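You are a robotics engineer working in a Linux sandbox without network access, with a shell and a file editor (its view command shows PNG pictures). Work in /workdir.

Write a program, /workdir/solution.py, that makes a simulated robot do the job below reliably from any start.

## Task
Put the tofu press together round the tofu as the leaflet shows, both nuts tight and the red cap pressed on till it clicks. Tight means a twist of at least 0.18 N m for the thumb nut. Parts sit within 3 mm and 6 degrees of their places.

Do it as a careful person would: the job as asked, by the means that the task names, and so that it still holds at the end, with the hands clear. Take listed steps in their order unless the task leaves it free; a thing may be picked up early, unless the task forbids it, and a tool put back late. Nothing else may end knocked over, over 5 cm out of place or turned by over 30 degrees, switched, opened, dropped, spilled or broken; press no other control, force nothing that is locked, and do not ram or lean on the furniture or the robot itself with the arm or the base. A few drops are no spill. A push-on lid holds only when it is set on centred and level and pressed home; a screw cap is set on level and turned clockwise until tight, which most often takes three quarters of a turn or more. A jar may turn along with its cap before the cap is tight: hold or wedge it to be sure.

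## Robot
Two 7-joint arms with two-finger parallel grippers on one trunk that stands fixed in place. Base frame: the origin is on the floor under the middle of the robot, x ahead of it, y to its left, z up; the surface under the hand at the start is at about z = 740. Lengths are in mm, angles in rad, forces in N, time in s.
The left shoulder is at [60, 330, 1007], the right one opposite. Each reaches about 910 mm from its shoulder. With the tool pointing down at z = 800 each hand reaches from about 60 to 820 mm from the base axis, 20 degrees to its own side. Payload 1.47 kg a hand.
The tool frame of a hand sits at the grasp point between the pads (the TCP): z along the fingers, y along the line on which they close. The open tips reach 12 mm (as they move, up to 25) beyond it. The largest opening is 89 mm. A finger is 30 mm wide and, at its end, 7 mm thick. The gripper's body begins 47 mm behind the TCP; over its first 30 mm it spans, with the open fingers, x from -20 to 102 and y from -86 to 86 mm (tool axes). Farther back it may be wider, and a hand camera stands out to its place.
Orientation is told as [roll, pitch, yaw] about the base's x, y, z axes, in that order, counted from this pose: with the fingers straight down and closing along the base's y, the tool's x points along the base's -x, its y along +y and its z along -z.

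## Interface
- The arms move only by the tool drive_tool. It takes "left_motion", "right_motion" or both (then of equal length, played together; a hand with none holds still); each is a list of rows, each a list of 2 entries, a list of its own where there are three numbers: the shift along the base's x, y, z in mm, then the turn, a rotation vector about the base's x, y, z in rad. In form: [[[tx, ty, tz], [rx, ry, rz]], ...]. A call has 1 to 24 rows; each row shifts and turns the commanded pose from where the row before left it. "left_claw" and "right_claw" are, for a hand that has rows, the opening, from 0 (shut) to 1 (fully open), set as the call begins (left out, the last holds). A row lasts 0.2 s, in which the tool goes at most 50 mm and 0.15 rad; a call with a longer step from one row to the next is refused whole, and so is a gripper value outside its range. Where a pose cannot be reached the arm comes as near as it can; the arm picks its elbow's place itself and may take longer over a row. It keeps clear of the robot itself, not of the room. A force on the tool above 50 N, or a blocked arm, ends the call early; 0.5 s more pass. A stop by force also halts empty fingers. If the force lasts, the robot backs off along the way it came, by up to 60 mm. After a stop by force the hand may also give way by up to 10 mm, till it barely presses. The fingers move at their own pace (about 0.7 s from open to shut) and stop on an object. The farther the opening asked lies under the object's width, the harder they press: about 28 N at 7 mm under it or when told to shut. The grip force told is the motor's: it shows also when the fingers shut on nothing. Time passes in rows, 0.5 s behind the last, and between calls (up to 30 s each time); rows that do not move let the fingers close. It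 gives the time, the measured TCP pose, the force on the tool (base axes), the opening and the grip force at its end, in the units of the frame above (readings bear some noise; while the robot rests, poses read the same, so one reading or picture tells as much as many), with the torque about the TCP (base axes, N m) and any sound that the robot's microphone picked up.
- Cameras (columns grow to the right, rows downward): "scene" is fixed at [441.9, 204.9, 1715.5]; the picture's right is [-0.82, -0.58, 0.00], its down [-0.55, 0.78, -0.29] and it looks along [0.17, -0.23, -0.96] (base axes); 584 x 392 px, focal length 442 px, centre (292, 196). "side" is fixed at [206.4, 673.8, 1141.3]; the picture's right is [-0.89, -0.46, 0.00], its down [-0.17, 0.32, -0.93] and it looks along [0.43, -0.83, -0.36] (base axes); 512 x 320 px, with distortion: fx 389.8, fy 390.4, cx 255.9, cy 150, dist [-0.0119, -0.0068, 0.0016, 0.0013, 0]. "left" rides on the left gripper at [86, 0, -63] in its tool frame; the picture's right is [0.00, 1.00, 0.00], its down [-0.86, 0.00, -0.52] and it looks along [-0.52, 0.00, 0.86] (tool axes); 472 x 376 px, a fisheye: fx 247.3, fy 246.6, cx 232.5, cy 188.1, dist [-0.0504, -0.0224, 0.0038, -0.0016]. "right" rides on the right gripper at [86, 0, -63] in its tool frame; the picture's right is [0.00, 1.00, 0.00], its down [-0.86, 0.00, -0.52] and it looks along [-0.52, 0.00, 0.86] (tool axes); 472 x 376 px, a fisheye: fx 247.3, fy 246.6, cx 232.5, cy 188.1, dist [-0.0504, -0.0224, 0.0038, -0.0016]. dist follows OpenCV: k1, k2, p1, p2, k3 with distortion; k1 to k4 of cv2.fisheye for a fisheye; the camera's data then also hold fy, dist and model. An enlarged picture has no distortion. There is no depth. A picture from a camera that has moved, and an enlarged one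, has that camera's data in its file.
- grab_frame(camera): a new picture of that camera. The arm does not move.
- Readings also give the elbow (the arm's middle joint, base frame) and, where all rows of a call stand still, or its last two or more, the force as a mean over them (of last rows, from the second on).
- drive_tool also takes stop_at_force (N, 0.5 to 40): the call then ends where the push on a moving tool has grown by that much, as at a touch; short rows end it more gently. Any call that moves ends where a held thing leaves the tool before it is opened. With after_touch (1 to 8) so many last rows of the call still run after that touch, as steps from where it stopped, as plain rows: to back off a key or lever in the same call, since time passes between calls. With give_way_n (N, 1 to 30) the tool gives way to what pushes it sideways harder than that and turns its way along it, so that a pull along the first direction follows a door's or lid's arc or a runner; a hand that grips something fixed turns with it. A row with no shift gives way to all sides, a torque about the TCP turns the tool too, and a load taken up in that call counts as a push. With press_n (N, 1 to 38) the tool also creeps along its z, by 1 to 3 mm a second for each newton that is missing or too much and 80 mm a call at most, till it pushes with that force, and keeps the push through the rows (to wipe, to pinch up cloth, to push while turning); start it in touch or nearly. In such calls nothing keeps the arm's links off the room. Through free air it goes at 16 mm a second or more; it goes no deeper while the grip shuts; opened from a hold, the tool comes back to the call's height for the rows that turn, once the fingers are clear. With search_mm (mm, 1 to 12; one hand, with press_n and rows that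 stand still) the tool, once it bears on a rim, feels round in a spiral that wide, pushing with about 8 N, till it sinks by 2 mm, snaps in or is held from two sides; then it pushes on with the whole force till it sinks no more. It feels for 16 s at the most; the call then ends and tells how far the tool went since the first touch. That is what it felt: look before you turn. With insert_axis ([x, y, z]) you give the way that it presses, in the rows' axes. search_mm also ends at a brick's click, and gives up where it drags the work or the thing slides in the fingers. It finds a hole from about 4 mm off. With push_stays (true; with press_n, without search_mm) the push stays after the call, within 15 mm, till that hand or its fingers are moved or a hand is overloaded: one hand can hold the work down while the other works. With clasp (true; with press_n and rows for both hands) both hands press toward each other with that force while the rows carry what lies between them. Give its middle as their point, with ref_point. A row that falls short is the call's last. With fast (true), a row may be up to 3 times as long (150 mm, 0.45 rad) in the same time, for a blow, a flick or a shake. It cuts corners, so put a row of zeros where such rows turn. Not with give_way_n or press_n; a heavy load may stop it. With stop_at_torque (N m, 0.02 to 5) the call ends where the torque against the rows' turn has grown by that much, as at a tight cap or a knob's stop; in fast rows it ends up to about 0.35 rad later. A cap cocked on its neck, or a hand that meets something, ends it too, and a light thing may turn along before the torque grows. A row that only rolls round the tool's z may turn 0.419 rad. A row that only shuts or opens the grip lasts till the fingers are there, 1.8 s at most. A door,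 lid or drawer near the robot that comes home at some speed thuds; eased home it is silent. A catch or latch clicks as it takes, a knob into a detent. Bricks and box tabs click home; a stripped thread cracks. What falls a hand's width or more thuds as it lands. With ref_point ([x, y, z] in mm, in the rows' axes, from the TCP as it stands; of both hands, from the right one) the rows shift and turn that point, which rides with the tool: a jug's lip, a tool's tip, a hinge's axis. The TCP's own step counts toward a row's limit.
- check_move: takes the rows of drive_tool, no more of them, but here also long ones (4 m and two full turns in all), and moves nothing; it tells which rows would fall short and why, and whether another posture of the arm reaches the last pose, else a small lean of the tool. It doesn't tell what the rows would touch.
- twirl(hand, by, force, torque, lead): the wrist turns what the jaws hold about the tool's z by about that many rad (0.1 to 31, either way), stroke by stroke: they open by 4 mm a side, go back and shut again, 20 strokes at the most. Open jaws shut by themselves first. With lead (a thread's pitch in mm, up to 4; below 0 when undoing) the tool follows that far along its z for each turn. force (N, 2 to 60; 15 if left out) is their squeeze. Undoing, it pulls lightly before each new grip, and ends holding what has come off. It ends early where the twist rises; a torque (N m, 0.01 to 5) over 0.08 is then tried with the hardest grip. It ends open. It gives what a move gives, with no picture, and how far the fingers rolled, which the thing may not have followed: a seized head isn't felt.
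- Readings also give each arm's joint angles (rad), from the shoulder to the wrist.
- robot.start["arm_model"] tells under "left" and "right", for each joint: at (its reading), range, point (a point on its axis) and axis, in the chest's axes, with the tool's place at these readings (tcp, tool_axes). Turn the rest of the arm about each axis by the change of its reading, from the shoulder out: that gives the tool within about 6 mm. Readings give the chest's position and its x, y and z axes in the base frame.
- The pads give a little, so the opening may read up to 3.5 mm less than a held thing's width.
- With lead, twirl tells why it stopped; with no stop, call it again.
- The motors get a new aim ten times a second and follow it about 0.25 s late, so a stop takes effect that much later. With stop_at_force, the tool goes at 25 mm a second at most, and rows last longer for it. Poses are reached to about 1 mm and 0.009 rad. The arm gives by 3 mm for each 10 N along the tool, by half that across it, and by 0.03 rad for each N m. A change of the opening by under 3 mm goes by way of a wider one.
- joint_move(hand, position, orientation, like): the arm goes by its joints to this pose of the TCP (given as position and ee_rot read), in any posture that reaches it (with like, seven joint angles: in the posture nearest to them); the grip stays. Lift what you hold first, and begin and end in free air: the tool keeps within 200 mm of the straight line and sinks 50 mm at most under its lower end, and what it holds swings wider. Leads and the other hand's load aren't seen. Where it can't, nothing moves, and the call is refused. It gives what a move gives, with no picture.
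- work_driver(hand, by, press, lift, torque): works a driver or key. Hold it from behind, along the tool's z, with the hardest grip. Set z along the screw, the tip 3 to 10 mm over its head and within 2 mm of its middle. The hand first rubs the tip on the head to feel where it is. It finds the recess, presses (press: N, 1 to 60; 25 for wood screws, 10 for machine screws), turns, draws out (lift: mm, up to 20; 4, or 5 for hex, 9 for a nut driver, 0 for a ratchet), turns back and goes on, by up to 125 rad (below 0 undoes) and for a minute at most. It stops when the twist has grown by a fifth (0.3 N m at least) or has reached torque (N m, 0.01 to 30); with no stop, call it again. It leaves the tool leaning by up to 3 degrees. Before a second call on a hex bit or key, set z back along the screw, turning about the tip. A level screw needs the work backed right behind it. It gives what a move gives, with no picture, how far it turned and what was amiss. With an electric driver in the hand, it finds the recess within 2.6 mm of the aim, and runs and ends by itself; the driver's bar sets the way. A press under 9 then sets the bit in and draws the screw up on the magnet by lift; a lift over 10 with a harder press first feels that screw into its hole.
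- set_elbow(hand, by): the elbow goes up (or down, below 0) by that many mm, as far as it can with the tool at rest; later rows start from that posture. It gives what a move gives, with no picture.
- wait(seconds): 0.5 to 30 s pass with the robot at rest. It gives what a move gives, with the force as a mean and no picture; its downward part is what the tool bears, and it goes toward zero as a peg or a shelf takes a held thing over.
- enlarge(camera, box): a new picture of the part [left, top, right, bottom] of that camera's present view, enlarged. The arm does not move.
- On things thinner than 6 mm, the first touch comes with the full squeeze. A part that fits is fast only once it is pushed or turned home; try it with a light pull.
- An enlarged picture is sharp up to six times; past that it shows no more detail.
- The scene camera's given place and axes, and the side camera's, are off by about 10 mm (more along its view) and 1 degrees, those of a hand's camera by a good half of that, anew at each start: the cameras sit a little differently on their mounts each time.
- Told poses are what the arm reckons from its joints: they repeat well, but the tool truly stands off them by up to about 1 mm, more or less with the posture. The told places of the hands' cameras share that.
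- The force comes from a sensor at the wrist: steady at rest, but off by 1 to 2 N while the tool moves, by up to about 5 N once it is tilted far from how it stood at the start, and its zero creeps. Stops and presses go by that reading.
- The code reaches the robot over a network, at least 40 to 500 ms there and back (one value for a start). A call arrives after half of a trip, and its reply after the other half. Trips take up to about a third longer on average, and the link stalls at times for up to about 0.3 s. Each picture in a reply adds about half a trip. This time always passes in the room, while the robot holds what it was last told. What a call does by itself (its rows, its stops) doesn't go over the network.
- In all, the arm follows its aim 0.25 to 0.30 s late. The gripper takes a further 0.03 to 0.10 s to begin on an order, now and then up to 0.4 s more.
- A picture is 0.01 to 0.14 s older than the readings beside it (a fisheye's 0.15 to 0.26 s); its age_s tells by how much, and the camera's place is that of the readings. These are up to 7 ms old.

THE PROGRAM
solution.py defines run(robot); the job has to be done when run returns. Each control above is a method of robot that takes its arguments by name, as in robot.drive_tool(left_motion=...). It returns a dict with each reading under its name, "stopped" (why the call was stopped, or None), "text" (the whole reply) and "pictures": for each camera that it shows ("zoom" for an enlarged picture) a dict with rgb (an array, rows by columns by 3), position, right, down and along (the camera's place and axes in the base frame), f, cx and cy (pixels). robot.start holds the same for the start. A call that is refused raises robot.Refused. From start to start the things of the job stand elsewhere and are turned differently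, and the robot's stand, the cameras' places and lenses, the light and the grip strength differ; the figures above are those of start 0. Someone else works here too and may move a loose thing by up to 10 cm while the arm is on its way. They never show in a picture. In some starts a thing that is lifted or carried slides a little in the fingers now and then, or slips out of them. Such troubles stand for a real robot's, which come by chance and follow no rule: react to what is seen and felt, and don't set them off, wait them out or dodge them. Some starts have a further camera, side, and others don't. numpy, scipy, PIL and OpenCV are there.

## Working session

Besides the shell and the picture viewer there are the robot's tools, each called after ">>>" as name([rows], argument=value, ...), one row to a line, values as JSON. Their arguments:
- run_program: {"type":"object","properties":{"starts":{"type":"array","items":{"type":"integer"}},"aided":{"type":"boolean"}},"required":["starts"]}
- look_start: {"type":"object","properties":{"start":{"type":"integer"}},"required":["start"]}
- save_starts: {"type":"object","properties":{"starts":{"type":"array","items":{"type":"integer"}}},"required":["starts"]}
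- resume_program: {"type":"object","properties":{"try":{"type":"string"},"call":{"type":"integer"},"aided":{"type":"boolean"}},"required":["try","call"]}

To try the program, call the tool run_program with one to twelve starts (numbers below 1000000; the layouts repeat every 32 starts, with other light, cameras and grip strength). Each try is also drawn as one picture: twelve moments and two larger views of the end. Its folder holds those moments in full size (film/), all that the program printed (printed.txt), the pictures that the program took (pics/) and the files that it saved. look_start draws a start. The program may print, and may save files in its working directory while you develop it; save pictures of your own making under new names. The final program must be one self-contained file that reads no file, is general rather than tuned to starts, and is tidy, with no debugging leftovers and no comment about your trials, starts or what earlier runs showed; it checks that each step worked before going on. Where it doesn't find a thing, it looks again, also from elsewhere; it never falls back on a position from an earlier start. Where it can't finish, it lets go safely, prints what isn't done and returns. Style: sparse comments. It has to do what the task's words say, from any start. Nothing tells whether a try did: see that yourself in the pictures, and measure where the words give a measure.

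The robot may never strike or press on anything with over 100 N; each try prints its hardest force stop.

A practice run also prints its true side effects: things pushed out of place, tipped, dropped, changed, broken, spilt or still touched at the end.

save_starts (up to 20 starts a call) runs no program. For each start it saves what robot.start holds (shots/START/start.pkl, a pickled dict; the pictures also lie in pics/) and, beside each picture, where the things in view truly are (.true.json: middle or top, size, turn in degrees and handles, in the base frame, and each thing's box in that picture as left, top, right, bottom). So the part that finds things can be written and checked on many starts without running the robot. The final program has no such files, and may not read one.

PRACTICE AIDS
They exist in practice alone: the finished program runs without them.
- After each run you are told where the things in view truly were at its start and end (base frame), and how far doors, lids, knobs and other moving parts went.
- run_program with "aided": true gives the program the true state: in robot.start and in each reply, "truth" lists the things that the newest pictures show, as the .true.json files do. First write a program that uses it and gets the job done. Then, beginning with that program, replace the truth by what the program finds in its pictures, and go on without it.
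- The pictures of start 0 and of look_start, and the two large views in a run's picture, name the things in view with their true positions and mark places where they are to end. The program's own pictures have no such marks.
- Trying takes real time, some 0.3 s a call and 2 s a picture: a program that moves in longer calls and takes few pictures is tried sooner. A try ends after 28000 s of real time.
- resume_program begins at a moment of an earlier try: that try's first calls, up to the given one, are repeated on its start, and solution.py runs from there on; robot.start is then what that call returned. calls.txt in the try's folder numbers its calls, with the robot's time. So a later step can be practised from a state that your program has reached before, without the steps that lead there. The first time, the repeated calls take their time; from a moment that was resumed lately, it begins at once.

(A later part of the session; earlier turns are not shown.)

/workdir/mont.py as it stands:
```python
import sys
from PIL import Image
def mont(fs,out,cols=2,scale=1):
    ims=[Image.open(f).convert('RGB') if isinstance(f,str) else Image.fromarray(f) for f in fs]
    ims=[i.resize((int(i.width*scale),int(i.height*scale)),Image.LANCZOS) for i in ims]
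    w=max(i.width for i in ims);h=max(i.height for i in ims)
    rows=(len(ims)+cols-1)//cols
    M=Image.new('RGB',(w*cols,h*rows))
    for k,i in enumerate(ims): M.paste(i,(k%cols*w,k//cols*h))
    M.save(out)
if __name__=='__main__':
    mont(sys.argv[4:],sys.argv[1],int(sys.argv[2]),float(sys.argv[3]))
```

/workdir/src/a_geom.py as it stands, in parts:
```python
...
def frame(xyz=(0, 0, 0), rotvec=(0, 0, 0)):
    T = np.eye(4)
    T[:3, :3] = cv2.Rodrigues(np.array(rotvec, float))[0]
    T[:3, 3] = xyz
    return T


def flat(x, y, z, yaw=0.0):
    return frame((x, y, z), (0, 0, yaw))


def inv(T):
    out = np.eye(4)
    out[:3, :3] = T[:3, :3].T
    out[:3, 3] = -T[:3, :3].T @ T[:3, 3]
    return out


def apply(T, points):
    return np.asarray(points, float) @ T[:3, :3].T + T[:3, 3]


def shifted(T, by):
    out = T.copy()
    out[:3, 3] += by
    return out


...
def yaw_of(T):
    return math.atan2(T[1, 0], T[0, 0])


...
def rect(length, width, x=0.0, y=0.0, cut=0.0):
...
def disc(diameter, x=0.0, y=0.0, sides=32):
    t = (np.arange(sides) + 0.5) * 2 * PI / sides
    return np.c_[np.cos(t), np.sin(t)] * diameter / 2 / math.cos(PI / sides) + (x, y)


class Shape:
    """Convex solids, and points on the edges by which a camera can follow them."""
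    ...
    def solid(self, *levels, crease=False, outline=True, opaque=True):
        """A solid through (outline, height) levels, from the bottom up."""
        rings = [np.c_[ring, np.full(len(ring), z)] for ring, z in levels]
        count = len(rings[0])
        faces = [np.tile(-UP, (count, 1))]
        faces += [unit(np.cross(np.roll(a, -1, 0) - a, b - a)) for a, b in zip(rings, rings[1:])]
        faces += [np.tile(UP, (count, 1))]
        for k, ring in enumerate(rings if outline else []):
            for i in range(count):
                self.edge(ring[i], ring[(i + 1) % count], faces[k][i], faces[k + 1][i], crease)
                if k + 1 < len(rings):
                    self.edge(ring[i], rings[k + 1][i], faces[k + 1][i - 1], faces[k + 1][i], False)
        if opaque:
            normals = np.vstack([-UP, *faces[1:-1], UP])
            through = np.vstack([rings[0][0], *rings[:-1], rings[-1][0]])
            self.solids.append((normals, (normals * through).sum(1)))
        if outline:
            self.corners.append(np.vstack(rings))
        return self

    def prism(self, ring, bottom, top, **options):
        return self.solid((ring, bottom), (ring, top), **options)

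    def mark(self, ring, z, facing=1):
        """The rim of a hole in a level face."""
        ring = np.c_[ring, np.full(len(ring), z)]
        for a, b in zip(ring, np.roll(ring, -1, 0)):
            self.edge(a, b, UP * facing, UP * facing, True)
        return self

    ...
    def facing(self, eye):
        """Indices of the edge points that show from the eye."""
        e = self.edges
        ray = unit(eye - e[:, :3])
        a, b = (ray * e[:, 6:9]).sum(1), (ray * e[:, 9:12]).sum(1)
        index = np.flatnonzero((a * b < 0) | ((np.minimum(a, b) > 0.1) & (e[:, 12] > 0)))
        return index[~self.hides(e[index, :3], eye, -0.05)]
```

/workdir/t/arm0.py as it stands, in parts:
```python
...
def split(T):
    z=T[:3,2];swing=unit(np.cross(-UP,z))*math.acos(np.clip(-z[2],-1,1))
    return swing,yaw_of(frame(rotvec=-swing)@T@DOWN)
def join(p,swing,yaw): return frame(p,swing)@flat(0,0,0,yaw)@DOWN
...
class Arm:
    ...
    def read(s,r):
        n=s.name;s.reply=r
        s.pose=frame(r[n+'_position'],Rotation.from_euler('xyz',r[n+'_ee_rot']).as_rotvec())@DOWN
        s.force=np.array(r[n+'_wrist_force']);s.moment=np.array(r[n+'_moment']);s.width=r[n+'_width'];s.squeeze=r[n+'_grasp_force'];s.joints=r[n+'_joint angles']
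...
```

View /workdir/t/a.png

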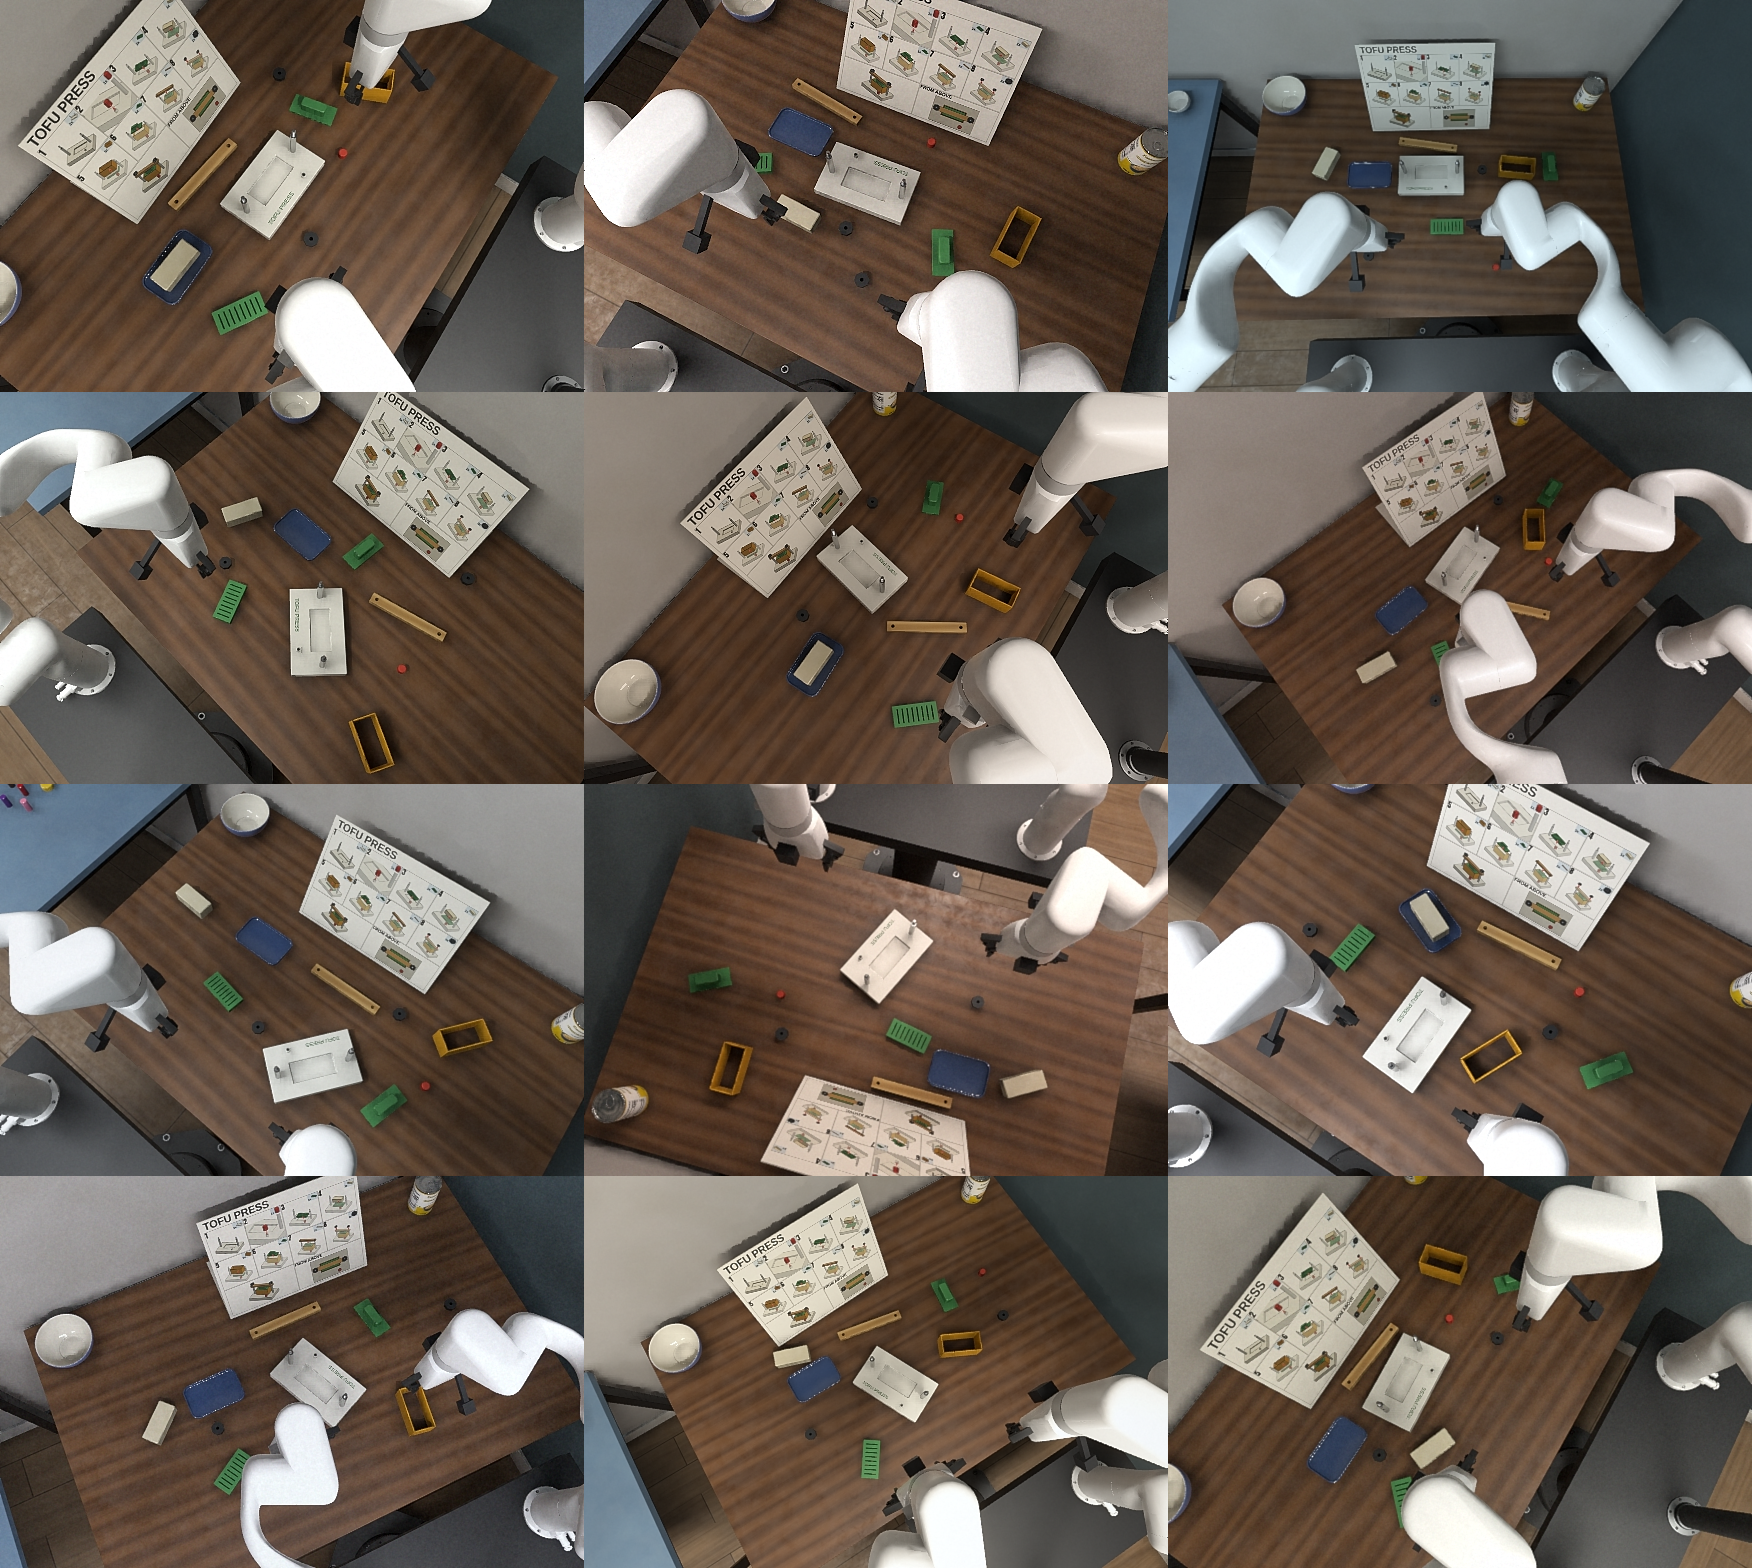

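```bash
cd /workdir; cat > t/data.py <<'E'
import pickle,json,glob,numpy as np
STARTS=list(range(16))+list(range(32,48))
def load(n): return pickle.load(open(f'/workdir/shots/{n}/start.pkl','rb'))
def truth(n):
    out={}
    for m in (n%32,n%32+32):
      for f in glob.glob(f'/workdir/shots/{m}/pics/*.true.json'):
        for t in json.load(open(f))['things']: out[(t['name'],tuple(t['centre']))]=t
    return list(out.values())
E
python3 - <<'E'
import sys;sys.path.insert(0,'t')
from data import *
for n in STARTS:
    d=load(n);p=d['pictures']['scene']
    if n<16:
        print(n,p['position'],p['rgb'].shape,round(p['f']),p.get('model'),list(d['pictures']),d['pictures']['left']['rgb'].shape,d['pictures']['left']['f'],d['left_position'],d['left_ee_rot'],d['right_position'],d['right_ee_rot'])
        print('    ',' '.join(f"{t['name'].split()[-1]}({t['centre'][0]:.0f},{t['centre'][1]:.0f},{t['yaw']:.0f})" for t in truth(n)))
    else: print(n,p['position'],p['rgb'].shape,round(p['f']),p.get('model'),d['pictures']['left']['rgb'].shape,d['pictures']['left']['f'],d['pictures']['left']['cx'],d['pictures']['left']['cy'])
E
```

```text
0 [ 441.9  204.9 1715.5] (392, 584, 3) 442 None ['scene', 'right', 'left', 'side'] (376, 472, 3) 247.3 [421.6, 190.4, 1053.6] [0.0, 0.0, 0.0] [572.5, -236.2, 995.6] [0.0, 0.0, -0.002]
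     base(645,-30,-90) grid(537,242,60) block(707,241,-91) mould(608,-365,25) plate(678,-241,13) bar(792,43,86) nut(503,26,-142) nut(799,-270,-136) cap(557,-185,-173) dish(707,241,-88)
1 [ 295.5  -84.7 1737.8] (392, 584, 3) 441 None ['scene', 'right', 'left', 'side'] (376, 472, 3) 247.3 [417.5, 198.3, 1064.6] [-0.002, -0.002, 0.0] [362.7, -148.1, 1091.7] [0.0, 0.0, 0.0]
     base(639,96,94) grid(563,379,118) block(498,210,-93) mould(659,-266,-5) plate(563,-132,23) bar(799,290,-98) nut(516,92,166) nut(425,7,28) cap(806,-1,56) dish(695,310,-90) base(639,95,94) plate(563,-133,23)
2 [ 299.    28.8 1854.9] (392, 584, 3) 331 None ['scene', 'right', 'left', 'side'] (376, 472, 3) 247.3 [412.3, 211.0, 1090.1] [0.0, -0.002, 0.002] [454.0, -92.0, 1009.7] [0.0, 0.0, 0.0]
     base(685,96,-90) grid(507,45,-90) block(733,458,158) mould(706,-197,-97) plate(720,-319,-180) bar(803,109,-99) nut(416,297,107) nut(707,-80,140) cap(373,-111,-90) dish(695,310,-90)
3 [ 288.3 -164.7 1863.5] (392, 584, 3) 456 None ['scene', 'right', 'left', 'side'] (376, 472, 3) 247.3 [399.5, 233.8, 1052.0] [0.002, -0.002, 0.002] [387.4, -560.5, 1091.5] [0.0, 0.0, 0.0]
     base(522,-9,-135) grid(424,209,-157) block(624,371,154) mould(415,-279,-118) plate(773,56,174) bar(711,-147,-77) nut(489,296,-15) nut(900,-193,81) cap(599,-222,-145) dish(695,210,-90)
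4 [ 444.4  249.5 1741.2] (392, 584, 3) 381 None ['scene', 'right', 'left', 'side'] (376, 472, 3) 247.3 [361.3, 151.2, 1087.6] [0.0, 0.0, 0.002] [424.9, -183.8, 1077.0] [0.0, -0.002, 0.002]
     base(709,-22,-11) grid(383,212,-138) block(659,255,-89) mould(386,-160,-173) plate(669,-324,114) bar(476,15,-146) nut(761,174,176) nut(803,-206,101) cap(569,-306,116) dish(659,255,-86)
5 [ 365.9  253.7 1836.7] (392, 584, 3) 365 None ['scene', 'right', 'left', 'side'] (376, 472, 3) 247.3 [440.1, 141.4, 1030.8] [0.003, 0.0, 0.0] [436.0, -157.1, 1005.7] [-0.002, -0.001, 0.0]
     base(676,-27,-76) grid(487,212,161) block(604,372,78) mould(612,-275,137) plate(678,-427,-73) bar(464,-54,35) nut(421,306,-39) nut(772,-272,-17) cap(505,-239,-131) dish(695,210,-90)
6 [ 339.  -279.1 1861.2] (392, 584, 3) 451 None ['scene', 'right', 'left', 'side'] (376, 472, 3) 247.3 [377.0, 104.3, 1068.8] [0.002, 0.002, 0.002] [359.5, -290.2, 1085.3] [0.002, 0.0, 0.002]
     base(545,-160,142) grid(559,148,-100) block(716,397,86) mould(829,-416,-38) plate(577,-355,-16) bar(765,-105,-90) nut(539,9,-125) nut(793,-258,-40) cap(677,-409,-91) base(545,-161,142) grid(559,147,-100) dish(745,160,-90)
7 [ 734.3   26.8 1877.6] (392, 584, 3) 431 None ['scene', 'right', 'left', 'side'] (376, 472, 3) 247.3 [479.8, 264.1, 995.3] [-0.002, 0.0, 0.002] [419.0, -196.7, 1076.5] [0.0, 0.0, 0.0]
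     base(499,4,-26) grid(686,112,79) block(727,421,119) mould(880,-298,1) plate(681,-433,-64) bar(822,155,-90) nut(554,265,145) nut(766,-205,42) cap(669,-238,156) dish(745,260,-90)
8 [ 429.2 -137.1 1809.9] (392, 584, 3) 478 None ['scene', 'right', 'left', 'side'] (376, 472, 3) 247.3 [440.8, 141.6, 1032.9] [0.0, -0.001, 0.0] [407.5, -218.0, 1064.9] [0.0, -0.002, 0.005]
     base(501,19,176) grid(591,260,175) block(744,142,-116) mould(539,-143,153) plate(650,-374,141) bar(799,-68,94) nut(575,367,51) nut(657,-229,-135) cap(773,-241,-86) dish(744,142,-113)
9 [ 273.5  276.7 2146.4] (392, 584, 3) 538 None ['scene', 'right', 'left', 'side'] (376, 472, 3) 247.3 [417.0, 201.2, 1068.7] [0.0, -0.002, 0.002] [445.2, -126.3, 1046.6] [0.0, 0.0, 0.0]
     base(603,49,24) grid(483,343,121) block(676,467,-46) mould(427,-145,170) plate(711,-171,-170) bar(803,52,90) nut(601,337,-34) nut(652,-385,-14) cap(479,-234,111) dish(695,310,-90) grid(483,342,121) block(677,467,-46) bar(803,51,90) nut(652,-386,-14) cap(479,-235,111)
10 [ 491.2  146.7 1771.3] (392, 584, 3) 341 None ['scene', 'right', 'left', 'side'] (376, 472, 3) 247.3 [374.9, 114.1, 1071.8] [0.0, 0.0, 0.002] [364.5, -143.8, 1090.3] [0.0, 0.0, 0.0]
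     base(601,8,-154) grid(451,186,-35) block(837,232,-109) mould(600,-222,-116) plate(766,-283,172) bar(802,-23,-101) nut(604,300,-45) nut(609,-401,5) cap(765,-429,-1) dish(745,210,-90)
11 [ 393.   195.4 1756.2] (392, 584, 3) 398 None ['scene', 'right', 'left', 'side'] (376, 472, 3) 247.3 [395.9, 239.9, 1043.9] [0.002, 0.002, 0.0] [442.6, -135.4, 1060.4] [0.0, 0.0, 0.0]
     base(639,77,-85) grid(480,324,137) block(491,183,69) mould(732,-247,-167) plate(547,-316,47) bar(761,68,-94) nut(595,267,85) nut(501,-146,59) cap(640,-128,-35) dish(695,310,-90) mould(733,-247,-167) bar(761,69,-94) cap(640,-127,-35)
12 [ 399.6   49.3 1771.7] (392, 584, 3) 377 None ['scene', 'right', 'left', 'side'] (376, 472, 3) 247.3 [425.2, 183.4, 1064.9] [0.0, -0.002, 0.002] [419.9, -194.8, 1036.9] [-0.002, -0.002, 0.002]
     base(615,-10,-93) grid(397,172,-161) block(597,232,-91) mould(756,-310,-93) plate(668,-236,-79) bar(764,-14,-82) nut(490,38,174) nut(525,-206,87) cap(780,-206,-140) dish(695,210,-90)
13 [ 162.9 -377.4 2135.8] (392, 584, 3) 538 None ['scene', 'right', 'left', 'side'] (376, 472, 3) 247.3 [447.8, 117.1, 1053.6] [0.0, 0.0, 0.0] [395.4, -240.6, 1095.0] [-0.002, 0.0, 0.002]
     base(707,-112,-82) grid(526,210,-163) block(567,99,109) mould(714,-543,156) plate(500,-43,98) bar(838,-101,-92) nut(658,267,-60) nut(457,-301,-134) cap(770,-299,-171) dish(745,160,-90)
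14 [ 400.4 -107.1 1821.5] (392, 584, 3) 406 None ['scene', 'right', 'left', 'side'] (376, 472, 3) 247.3 [437.9, 231.5, 1055.9] [-0.002, 0.0, 0.0] [495.3, -247.0, 1007.1] [0.0, 0.0, 0.0]
     base(705,-111,44) grid(535,190,28) block(678,338,-90) mould(487,-257,100) plate(421,-100,-83) bar(793,153,-76) nut(506,312,-52) nut(711,-359,-115) cap(799,-295,-50) dish(686,330,-87)
15 [ 388.7 -202.3 1945.2] (392, 584, 3) 463 None ['scene', 'right', 'left', 'side'] (376, 472, 3) 247.3 [371.3, 124.8, 1092.8] [-0.002, 0.0, 0.0] [405.9, -222.6, 1056.4] [0.0, 0.0, 0.0]
     base(499,-93,-31) grid(585,156,-17) block(439,248,-144) mould(826,-487,-158) plate(744,-127,-129) bar(850,61,82) nut(712,402,127) nut(497,-289,154) cap(646,-480,60) dish(745,160,-90)
32 [ 453.9 -194.2 1748.2] (392, 584, 3) 421 None (376, 472, 3) 247.3 232.5 188.1
33 [ 412.4   90.9 1779.5] (392, 584, 3) 442 None (376, 472, 3) 247.3 232.5 188.1
34 [ 211.5  -55.6 1821.5] (392, 584, 3) 483 None (376, 472, 3) 247.3 232.5 188.1
35 [ 427.2  -69.3 1797.9] (392, 584, 3) 406 None (376, 472, 3) 247.3 232.5 188.1
36 [ 256.6 -233.2 2090. ] (392, 584, 3) 538 None (376, 472, 3) 247.3 232.5 188.1
37 [ 372.1 -296.5 1842.2] (392, 584, 3) 365 None (376, 472, 3) 247.3 232.5 188.1
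38 [ 371.4   70.1 1902.9] (392, 584, 3) 503 None (376, 472, 3) 247.3 232.5 188.1
39 [ 170.8 -329.8 2226.8] (392, 584, 3) 538 None (376, 472, 3) 247.3 232.5 188.1
40 [ 355.7 -229.5 1778.5] (392, 584, 3) 416 None (376, 472, 3) 247.3 232.5 188.1
41 [ 407.1 -138.9 1817.2] (392, 584, 3) 419 None (376, 472, 3) 247.3 232.5 188.1
42 [ 462.9 -287.6 1747.7] (392, 584, 3) 391 None (376, 472, 3) 247.3 232.5 188.1
43 [ 407.1  -60.7 1777.9] (392, 584, 3) 394 None (376, 472, 3) 247.3 232.5 188.1
44 [ 390.9 -344.4 1719.6] (392, 584, 3) 538 None (376, 472, 3) 247.3 232.5 188.1
45 [ 409.  -138.7 1857.7] (392, 584, 3) 462 None (376, 472, 3) 247.3 232.5 188.1
46 [ 358.5  291.8 1774.4] (392, 584, 3) 396 None (376, 472, 3) 247.3 232.5 188.1
47 [ 245.2 -307.8 1890.4] (392, 584, 3) 474 None (376, 472, 3) 247.3 232.5 188.1
```

```bash
cd /workdir; cat > src/0_head.py <<'E'
"""Puts the tofu press together as its leaflet shows: cap, grid, tofu, mould, plate, bar, two nuts."""

import itertools
import math
from dataclasses import dataclass

import cv2
import numpy as np
from numpy.linalg import norm
from scipy.spatial.transform import Rotation

PI = math.pi
DEG = PI / 180
UP = np.array([0.0, 0.0, 1.0])
TABLE = 740.0


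class Setback(Exception):
    """A step did not work out; it may be tried again."""


E
cat > src/b_parts.py <<'E'


class Boxes:
    """Boxes (x0, x1, y0, y1, z0, z1) that stand for a body when clearances are reckoned."""

    def __init__(self, *boxes):
        limits = np.array(boxes, float).reshape(-1, 3, 2)
        self.middle, self.half = limits.mean(2), (limits[..., 1] - limits[..., 0]) / 2
        self.corners = np.array([list(itertools.product(*box)) for box in limits])
        self.points = np.vstack([np.linspace(a, b, int(norm(b - a) / 7) + 2) for box in self.corners
                                 for a, b in itertools.combinations(box, 2) if (a != b).sum() == 1])
        self.radius = norm(self.points, axis=1).max()

    def distance(self, points):
        out = np.abs(points[:, None] - self.middle) - self.half
        return (norm(np.maximum(out, 0), axis=2) + np.minimum(out.max(2), 0)).min()

    def gap(self, other, relative):
        """Distance to another body that stands at the given pose relative to this one."""
        far = self.distance(relative[None, :3, 3]) - other.radius
        if far > 30:
            return far
        return min(self.distance(apply(relative, other.points)),
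                   other.distance(apply(inv(relative), self.corners.reshape(-1, 3))))


# ---------------------------------------------------------------- the things

# Colours are log(red / green), log(blue / green) and log(green), less those of the table's wood,
# each with its tolerance.
WHITE = (-0.27, 0.21, 1.0), (0.06, 0.06, 0.55)
CREAM = (-0.23, 0.11, 0.8), (0.05, 0.04, 0.55)
PAPER = (-0.27, 0.19, 1.0), (0.09, 0.10, 0.30)
GREEN = (-0.78, -0.21, 0.2), (0.22, 0.18, 1.0)
ORANGE = (0.08, -1.0, -0.2), (0.15, 0.36, 1.0)
TAN = (-0.02, -0.23, 0.4), (0.07, 0.08, 0.50)
GREY = (-0.29, 0.26, -0.6), (0.09, 0.10, 0.45)
RED = (0.66, 0.05, -0.3), (0.22, 0.20, 1.0)
BLUE = (-0.47, 0.59, -0.1), (0.15, 0.14, 0.8)

POSTS = (-88.0, 8.0), (88.0, 8.0)
RECESS = 0.0, 8.0
SPOUT = 50.2, -48.1
STUD_TOP = 135.0
PITCH = 1.25


def block(length, width, bottom, top, bevel):
    narrow, full = rect(length - 2 * bevel, width - 2 * bevel, cut=0.3 * bevel), rect(length, width, cut=bevel)
    return (narrow, bottom), (full, bottom + bevel), (full, top - bevel), (narrow, top)


def centred(length, width, bottom, top, x=0.0, y=0.0):
    return x - length / 2, x + length / 2, y - width / 2, y + width / 2, bottom, top


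def base_shape():
    shape = Shape(4).solid(*block(219.8, 134.8, 0, 30, 1.1)).mark(disc(7, *SPOUT), 40)
    for post in POSTS:
        shape.prism(disc(14, *post, 16), 30, 111).prism(disc(8, *post, 16), 111, STUD_TOP)
    return shape


def grid_shape():
    shape = Shape().prism(rect(108, 49), 0, 16)
    for slot in range(8):
        shape.mark(rect(3, 34, 12 * slot - 42), 16)
    return shape


def mould_shape():
    shape = Shape().prism(rect(117, 58), 0, 58, crease=True, opaque=False).mark(rect(112, 53), 58)
    for side in (-1, 1):
        shape.prism(rect(117, 2.5, 0, 27.75 * side), 0, 58, outline=False)
        shape.prism(rect(2.5, 58, 57.25 * side, 0), 0, 58, outline=False)
    return shape


def plate_shape():
    handle = rect(60, 24, cut=3)
    return Shape().prism(rect(108, 49), 0, 8).solid((handle, 7), (handle, 32), (rect(56, 20, cut=2), 34))


@dataclass(eq=False)
class Kind:
    name: str
    colour: tuple
    shape: Shape
    body: Boxes
    period: float = PI
    width: float = 0.0      # where the fingers take it
    squeeze: float = 7.0    # how far under that width they are told to shut
    grip: float = 0.0       # height of the finger tips over its foot
    slide: float = 0.0      # how far from its middle they may take it
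    lean: float = 0.0


BASE = Kind("base", WHITE, base_shape(),
            Boxes(centred(220, 135, 0, 30), centred(10, 10, 30, 40, *SPOUT),
                  *(centred(13, 13, 30, 111, *post) for post in POSTS),
                  *(centred(8, 8, 111, STUD_TOP, *post) for post in POSTS)), period=2 * PI)
GRID = Kind("grid", GREEN, grid_shape(), Boxes(centred(108, 49, 0, 16)), width=49, grip=7.5, slide=24)
TOFU = Kind("tofu", CREAM, Shape().solid(*block(104, 45, 0, 36, 2)), Boxes(centred(104, 45, 0, 36)),
            width=45, squeeze=2, grip=10, slide=8)
MOULD = Kind("mould", ORANGE, mould_shape(), Boxes(centred(117, 58, 0, 58)), width=58, squeeze=6, grip=33, slide=24)
PLATE = Kind("plate", GREEN, plate_shape(), Boxes(centred(108, 49, 0, 8), centred(60, 24, 8, 34)),
             width=24, grip=16, slide=12)
BAR = Kind("bar", TAN, Shape().prism(rect(205.8, 25.6), 0, 16).mark(disc(9.4, -88), 16).mark(disc(9.4, 88), 16),
           Boxes(centred(206, 26, 0, 16)), width=26, grip=3, slide=48)
NUT = Kind("nut", GREY, Shape(1).prism(disc(31.4, sides=8), 6, 18).prism(disc(18, sides=16), 0, 6, outline=False)
           .mark(disc(8.5), 18), Boxes(centred(31, 31, 0, 18)), period=PI / 4, width=31.4, grip=6)
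CAP = Kind("cap", RED, Shape(1).solid((disc(20), 0), (disc(20), 18), (disc(16), 20)),
           Boxes(centred(19, 19, 0, 20)), period=PI / 16, width=20, grip=5)
DISH = Kind("dish", BLUE, Shape(4).prism(rect(150, 95, cut=11), 0, 10), Boxes(centred(150, 95, 0, 10)))
LEAFLET = Kind("leaflet", PAPER, Shape(10).prism(rect(327, 420, 163.5), -3, 0),
               Boxes((0, 327, -210, 210, -60, 0)), period=2 * PI, lean=-54 * DEG)
E
python3 - <<'E'
import re
s=open('/workdir/src/a_geom.py').read()
s=s.replace("""            self.solids.append((normals, (normals * through).sum(1)))
        if outline:
            self.corners.append(np.vstack(rings))
""","""            self.solids.append((normals, (normals * through).sum(1)))
            self.corners.append(np.vstack(rings))
""")
open('/workdir/src/a_geom.py','w').write(s)
E
cat > src/c_vision.py <<'E'


# ---------------------------------------------------------------- vision

class View:
    """A picture without distortion, and the pose of the camera that took it."""

    def __init__(self, picture, correction):
        self.image = cv2.GaussianBlur(np.asarray(picture["rgb"], np.float32), (0, 0), 0.8)
        axes = Rotation.from_matrix(np.c_[picture["right"], picture["down"], picture["along"]])
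        self.told = frame(picture["position"], axes.as_rotvec())
        self.pose = self.told @ correction
        self.focal = picture["f"]
        self.centre = np.array([picture["cx"], picture["cy"]]) - 0.5
        self.clear = np.ones(self.image.shape[:2], np.uint8)
        log = np.log(self.image + 6)
        tone = np.dstack([log[..., 0] - log[..., 1], log[..., 2] - log[..., 1], log[..., 1]])
        wood = np.array([0.29, -0.29, 4.2])
        for spread in (0.2, 0.1):
            alike = tone[norm((tone - wood)[..., :2], axis=2) < spread]
            wood = np.median(alike, axis=0) if len(alike) else wood
        self.tone = tone - wood.astype(np.float32)

    def project(self, pose, points):
        q = apply(inv(self.pose) @ pose, points)
        return q[:, :2] / np.maximum(q[:, 2:], 5) * self.focal + self.centre

    def on_level(self, pixel, z):
        ray = self.pose[:3, :3] @ np.r_[(pixel - self.centre) / self.focal, 1]
        return self.pose[:3, 3] + ray * (z - self.pose[2, 3]) / min(ray[2], -0.05)

    def scale(self, point):
        """Pixels to the millimetre at a point."""
        return self.focal / max(apply(inv(self.pose), point)[2], 40)

    def shows(self, pixels):
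        return sample(self.clear, pixels[None], cv2.INTER_NEAREST)[0] > 0 if len(pixels) else np.zeros(0, bool)

    def cover(self, pose, solids, grow):
        """Leaves out of account what these convex solids hide."""
        for corners in solids:
            if apply(inv(self.pose) @ pose, corners)[:, 2].min() > 5:
                hull = cv2.convexHull(self.project(pose, corners).round().astype(np.int32))
                cv2.fillConvexPoly(self.clear, hull, 0)
                cv2.polylines(self.clear, [hull], True, 0, 1 + int(2 * grow * self.scale(apply(pose, corners[0]))))

    def likeness(self, colour):
        return np.clip(2 - norm((self.tone - colour[0]) / colour[1], axis=2), 0, 1).astype(np.float32)


def sample(image, pixels, how=cv2.INTER_CUBIC):
    return cv2.remap(image, pixels.astype(np.float32), None, how)


def match(view, alike, kind, pose, turns, reach):
    """Turns and shifts a thing's silhouette to where it covers its colour best. Gives score and pose."""
    middle = np.vstack(kind.shape.corners).mean(0)
    place = apply(pose, middle)
    size = norm(np.vstack(kind.shape.corners) - middle, axis=1).max() * view.scale(place)
    zoom, half, room = 36 / size, 56, int(reach * 36 / size) + 2
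    origin = view.project(pose, [middle])[0]
    to_patch = np.c_[np.eye(2) * zoom, half + room - origin * zoom]
    patch = cv2.warpAffine((2 * alike - 1) * view.clear, to_patch, (2 * (half + room) + 1,) * 2)
    best = -1.0, pose
    for turn in turns:
        turned = flat(*place, turn) @ flat(*-place) @ pose
        inside = np.zeros((2 * half + 1,) * 2, np.uint8)
        for corners in kind.shape.corners:
            outline = ((view.project(turned, corners) - origin) * zoom + half) * 16
            cv2.fillConvexPoly(inside, cv2.convexHull(outline.astype(np.int32)), 1, shift=4)
        around = cv2.dilate(inside, np.ones((11, 11))) - inside
        kernel = (inside / max(inside.sum(), 1) - around / max(around.sum(), 1)) / 2
        _, score, _, at = cv2.minMaxLoc(cv2.matchTemplate(patch, kernel.astype(np.float32), cv2.TM_CCORR))
        if score > best[0]:
            best = score, shifted(turned, view.on_level(origin + (np.array(at) - room) / zoom, place[2]) - place)
    return best


def spot(view, kind, rest):
    """Where a thing that lies as in the pose rest may be in the picture: (score, pose), the best first."""
    alike = view.likeness(kind.colour)
    corners = apply(rest, np.vstack(kind.shape.corners))
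    middle, extent = corners.mean(0), np.sort(np.ptp(corners[:, :2], axis=0))
    blobs = cv2.morphologyEx((alike > 0.5) * view.clear, cv2.MORPH_OPEN, np.ones((2, 2)))
    found = []
    for left, top, width, height, area in cv2.connectedComponentsWithStats(blobs)[2][1:]:
        place = view.on_level(np.array([left + width / 2, top + height / 2]), middle[2])
        scale = view.scale(place)
        if area < 0.2 * extent.prod() * scale ** 2:
            continue
        reach = extent[1] * scale
        seeds = [np.linspace(start, start + span, 2 * int(1 + span / reach / 1.6) + 1)[1::2]
                 for start, span in ((left, width), (top, height))]
        for seed in itertools.product(*seeds) if len(seeds[0]) * len(seeds[1]) < 20 else []:
            place = view.on_level(np.array(seed), middle[2])
            if 200 < place[0] < 1150 and abs(place[1]) < 800:
                pose = shifted(rest, place - middle)
                score, pose = match(view, alike, kind, pose, np.arange(0, kind.period, 0.2), reach)
                if score > 0.35:
                    found.append(match(view, alike, kind, pose, np.arange(-4, 5) * 0.04, reach / 4))
    return sorted(found, key=lambda item: -item[0])
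E
cat > t/lib.py <<'E'
import glob,sys,time,pickle
sys.path.insert(0,'/workdir');sys.path.insert(0,'/workdir/t')
for f in sorted(glob.glob('/workdir/src/*.py')): exec(compile(open(f).read(),f,'exec'))
from data import *
from mont import mont
np.set_printoptions(precision=2,suppress=True,linewidth=170)
NAMES={'press base':BASE,'drain grid':GRID,'firm tofu block':TOFU,'tofu mould':MOULD,'press plate':PLATE,'cross bar':BAR,'thumb nut':NUT,'spout cap':CAP,'tofu dish':DISH}
def tpose(t): return flat(t['centre'][0],t['centre'][1],t['foot_top_z'][0],(t['yaw']+(22.5 if 'nut' in t['name'] else 0))*DEG)
def draw(im,view,kind,pose,col=(0,255,255),k=1):
    I=kind.shape.facing(apply(inv(pose),view.pose[:3,3]))
    for p in view.project(pose,kind.shape.edges[I,:3]):
        x,y=np.round((p+.5)*k-.5).astype(int)
        if 0<=y<im.shape[0] and 0<=x<im.shape[1]: im[y,x]=col
E
cat > t/v1.py <<'E'
exec(open('/workdir/t/lib.py').read())
ims=[]
for n in STARTS:
    d=load(n);v=View(d['pictures']['scene'],np.eye(4));T=truth(n);t0=time.time();line=[]
    im=d['pictures']['scene']['rgb'].copy()
    for kind in (LEAFLET,BASE,DISH,GRID,PLATE,TOFU,MOULD,BAR,NUT,CAP):
        F=spot(v,kind,frame((0,0,TABLE),(0,kind.lean,0)))
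        tr=[tpose(t) for t in T if NAMES.get(t['name']) is kind]
        line.append(kind.name+':'+','.join(f"{s:.2f}"+(f"({min(norm(p[:2,3]-q[:2,3]) for q in tr):.0f})" if tr else f'{p[:2,3].round()}{yaw_of(p)/DEG:.0f}') for s,p in F[:3 if kind is NUT else 2]))
        for s,p in F[:2 if kind is NUT else 1]: draw(im,v,kind,p)
        if kind is LEAFLET and F: v.cover(F[0][1],kind.shape.corners,3)
    print(n,f'{time.time()-t0:.1f}s',' '.join(line));ims.append(im)
mont(ims[:12],'t/a.png',3)
E
python3 t/v1.py
```

```text
0 1.1s leaflet:0.55[826.  12.]5,0.54[821.  20.]2 base:0.93(16),0.47(461) dish:0.41(14) grid:0.93(13),0.85(507) plate:0.92(499),0.91(16) tofu:0.85(17) mould: bar: nut:0.67(14),0.65(17),0.63(175) cap:0.72(15)
1 1.4s leaflet:0.57[844.  75.]2,0.57[846.  76.]2 base:0.91(11),0.46(354) dish:0.86(10) grid:0.86(511) plate:0.87(10) tofu:0.68(9) mould:0.74(11) bar:0.59(14) nut:0.72(9),0.64(9),0.47(201) cap:0.76(12)
2 1.5s leaflet:0.51[846. 113.]0,0.41[746. -16.]170 base:0.94(28),0.94(29) dish:0.88(34) grid:0.85(25),0.84(413) plate:0.87(18),0.83(433) tofu:0.88(42) mould:0.69(19) bar:0.41(27) nut:0.57(22),0.52(189),0.43(32) cap:0.66(21)
3 1.3s leaflet:0.52[798.  22.]-2,0.38[524. 460.]-133 base:0.92(34),0.43(900) dish:0.83(49) grid:0.88(40),0.64(378) plate:0.91(379),0.67(46) tofu:0.84(50) mould:0.48(35) bar:0.55(40) nut:0.70(43),0.58(45),0.54(61) cap:0.76(37)
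4 1.7s leaflet:0.46[803. -34.]-2,0.45[801. -36.]-0 base:0.79(27),0.79(28) dish:0.42(22) grid:0.88(23),0.87(615) plate:0.90(33),0.89(607) tofu:0.72(23) mould:0.72(29) bar: nut:0.69(23),0.46(448),0.46(448) cap:0.61(32)
5 1.9s leaflet:0.55[ 778. -142.]-2,0.54[ 780. -153.]-0 base:0.81(14),0.80(12) dish:0.87(10) grid:0.81(662) plate:0.86(14) tofu:0.89(7) mould:0.69(12) bar: nut:0.63(7),0.61(328),0.61(328) cap:0.59(13)
6 1.4s leaflet:0.55[820. -95.]0,0.53[821. -91.]0 base:0.93(20),0.92(19) dish:0.84(29) grid:0.89(521),0.89(26) plate:0.91(477),0.90(20) tofu:0.83(35) mould:0.70(20) bar:0.56(24) nut:0.69(22),0.65(26),0.56(211) cap:0.67(20)
7 1.1s leaflet:0.51[819.  77.]0,0.51[1009.   64.]-179 base:0.95(31),0.95(31) dish:0.86(27) grid:0.92(26),0.82(563) plate:0.91(530),0.86(27) tofu:0.86(26) mould:0.77(24) bar:0.55(29) nut:0.62(25),0.49(345),0.46(176) cap:0.70(27)
8 1.3s leaflet:0.55[815.  33.]-9,0.55[816.  34.]-9 base:0.96(17),0.95(18) dish:0.36(21) grid:0.90(20),0.89(643) plate:0.92(630),0.91(10) tofu:0.84(14) mould: bar: nut:0.77(12),0.67(22),0.56(195) cap:0.72(12)
9 1.4s leaflet:0.57[828. -19.]-2,0.54[403.  79.]50 base:0.82(5),0.81(3) dish:0.89(4) grid:0.88(564),0.81(3) plate:0.91(5),0.82(564) tofu:0.92(5) mould:0.60(5),0.60(6) bar:0.45(1) nut:0.74(3),0.67(6),0.58(299) cap:
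10 1.6s leaflet:0.52[864.  41.]5,0.52[859.  34.]7 base:0.96(8),0.95(6) dish:0.86(6) grid:0.88(9),0.83(567) plate:0.88(559),0.87(5) tofu:0.53(4) mould:0.60(8) bar:0.53(0) nut:0.67(7),0.59(8),0.55(421) cap:0.67(8)
11 1.3s leaflet:0.60[762.  55.]2,0.59[761.  61.]2 base:0.94(11),0.94(16) dish:0.88(18) grid:0.47(632),0.40(12) plate:0.51(9),0.41(651) tofu:0.77(15) mould:0.74(11) bar: nut:0.72(11),0.71(15),0.56(200) cap:0.63(12)
12 2.0s leaflet:0.55[771. -57.]0,0.54[772. -52.]0 base:0.94(33),0.87(31) dish:0.85(36) grid:0.84(482),0.53(38) plate:0.88(34),0.54(496) tofu:0.84(34) mould:0.73(34) bar:0.47(41) nut:0.69(31),0.64(32),0.60(147) cap:0.64(35)
13 1.4s leaflet:0.57[ 833. -135.]0,0.57[ 834. -135.]0 base:0.87(30),0.87(28) dish:0.88(33) grid:0.67(221),0.48(31) plate:0.69(29),0.48(284) tofu:0.85(31) mould:0.72(25),0.72(25) bar: nut:0.61(33),0.53(244),0.50(144) cap:0.69(28)
14 1.3s leaflet:0.57[864.  39.]-2,0.55[854.  32.]-2 base:0.86(41),0.84(43) dish:0.36(44) grid:0.91(40),0.90(322) plate:0.90(308),0.90(35) tofu:0.83(42) mould: bar:0.59(40) nut:0.62(41),0.60(41),0.58(44) cap:0.66(42)
15 1.5s leaflet:0.57[851. -92.]2,0.56[ 844. -102.]5 base:0.94(13),0.93(14) dish:0.85(14) grid:0.89(14),0.85(331) plate:0.91(313),0.88(10) tofu:0.51(14),0.50(14) mould:0.74(6) bar: nut:0.68(10),0.57(310),0.57(310) cap:0.73(8)
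32 1.1s leaflet:0.59[797.  19.]0,0.59[799.   9.]2 base:0.93(9),0.91(10) dish: grid:0.90(11),0.88(497) plate:0.91(512),0.91(11) tofu:0.74(9) mould:0.67(11) bar: nut:0.72(10),0.57(196),0.57(196) cap:0.69(10)
33 1.2s leaflet:0.50[837.  78.]-0,0.48[838.  72.]5 base:0.95(14),0.50(399) dish:0.87(11) grid:0.93(12),0.89(515) plate:0.91(17),0.91(515) tofu:0.87(14) mould:0.80(15) bar:0.62(11) nut:0.79(13),0.71(15),0.61(125) cap:0.66(12)
34 1.7s leaflet:0.55[876.  91.]2,0.55[872.  93.]0 base:0.95(19),0.94(18) dish:0.88(16) grid:0.91(20),0.85(445) plate:0.89(29),0.87(403) tofu:0.87(15) mould: bar:0.58(22) nut:0.74(15),0.67(24),0.46(140) cap:0.72(22)
35 1.4s leaflet:0.58[797.  53.]-0,0.57[798.  53.]0 base:0.79(32),0.78(30) dish:0.86(34) grid:0.90(33),0.76(353) plate:0.91(408),0.79(36) tofu:0.85(36) mould: bar:0.51(29) nut:0.73(29),0.57(134),0.57(134) cap:0.70(27)
36 1.2s leaflet:0.55[847.   2.]-2,0.54[842.   8.]-5 base:0.80(30),0.76(35) dish: grid:0.88(31),0.88(598) plate:0.91(26),0.87(627) tofu:0.83(38) mould: bar:0.41(28) nut:0.70(35),0.52(350),0.47(245) cap:0.64(25)
37 1.9s leaflet:0.58[ 790. -150.]-5,0.57[ 790. -148.]-5 base:0.88(2),0.87(4) dish:0.84(2) grid:0.86(665),0.86(3) plate:0.89(672),0.89(7) tofu:0.81(6) mould:0.61(3) bar: nut:0.58(7),0.58(7),0.57(36) cap:0.56(2)
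38 1.4s leaflet:0.54[874. -55.]0,0.53[861. -52.]-2 base:0.95(20),0.44(804) dish:0.89(18) grid:0.64(484),0.38(17) plate:0.67(20),0.38(520) tofu:0.74(23) mould:0.73(20) bar:0.55(17) nut:0.70(17),0.67(18),0.51(93) cap:0.64(19)
39 1.3s leaflet:0.67[816.  78.]0,0.67[817.  77.]0 base:0.93(16),0.92(15) dish:0.75(15) grid:0.90(16),0.88(555) plate:0.90(538),0.90(21) tofu:0.81(13) mould:0.69(22),0.69(22) bar: nut:0.60(21),0.57(17),0.48(57) cap:0.66(18)
40 1.4s leaflet:0.55[865. -15.]-0,0.55[901. -15.]2 base:0.82(39),0.82(42) dish:0.35(44) grid:0.92(681),0.88(42) plate:0.91(53),0.91(606) tofu:0.78(44) mould: bar:0.42(42),0.41(42) nut:0.74(49),0.58(41),0.56(137) cap:0.60(52)
41 1.5s leaflet:0.53[811. -18.]0,0.52[812. -16.]0 base:0.95(9),0.94(7) dish:0.87(12) grid:0.90(12),0.88(554) plate:0.91(571),0.90(6) tofu:0.85(13) mould: bar:0.36(11),0.36(11) nut:0.74(3),0.63(126),0.63(126) cap:0.69(5)
42 1.3s leaflet:0.50[849.  41.]2,0.41[ 637. -175.]147 base:0.64(12),0.64(10) dish:0.81(9) grid:0.83(18),0.83(561) plate:0.88(553),0.86(8) tofu:0.43(7),0.35(699) mould: bar:0.52(0) nut:0.70(15),0.62(180),0.62(180) cap:0.69(13)
43 1.5s leaflet:0.53[817.  67.]-2,0.52[834.  61.]0 base:0.95(18),0.49(429) dish:0.91(21) grid:0.91(18),0.60(644) plate:0.90(656),0.62(16) tofu:0.84(19) mould:0.69(17) bar:0.53(14) nut:0.73(13),0.66(21),0.57(216) cap:0.59(16)
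44 0.9s leaflet:0.48[807. -79.]7,0.47[811. -66.]0 base:0.84(2),0.84(3) dish:0.87(4) grid:0.88(493),0.86(5) plate:0.92(7),0.90(494) tofu:0.83(4) mould:0.80(8),0.80(7) bar:0.55(10) nut:0.69(6),0.54(455),0.54(455) cap:0.75(6)
45 1.3s leaflet:0.54[ 852. -165.]-2,0.52[ 854. -168.]-2 base:0.95(22),0.45(594) dish:0.88(18) grid:0.92(18),0.90(256) plate:0.91(258),0.90(23) tofu:0.89(20) mould:0.77(33) bar:0.54(26) nut:0.75(27),0.70(15),0.56(268) cap:0.69(28)
46 1.1s leaflet:0.48[918.  82.]-179,0.47[832.  65.]-2 base:0.91(9),0.91(8) dish:0.40(3) grid:0.89(322),0.61(10) plate:0.90(14),0.61(324) tofu:0.79(2) mould:0.49(11) bar:0.53(3) nut:0.75(6),0.56(182),0.51(16) cap:0.59(12)
47 1.3s leaflet:0.44[952. -77.]-177 base:0.55(532),0.55(539) dish:0.86(17) grid:0.89(17),0.66(313) plate:0.92(337),0.70(14) tofu:0.58(15) mould:0.76(15) bar:0.51(16) nut:0.55(17),0.52(257),0.52(257) cap:0.71(16)
```

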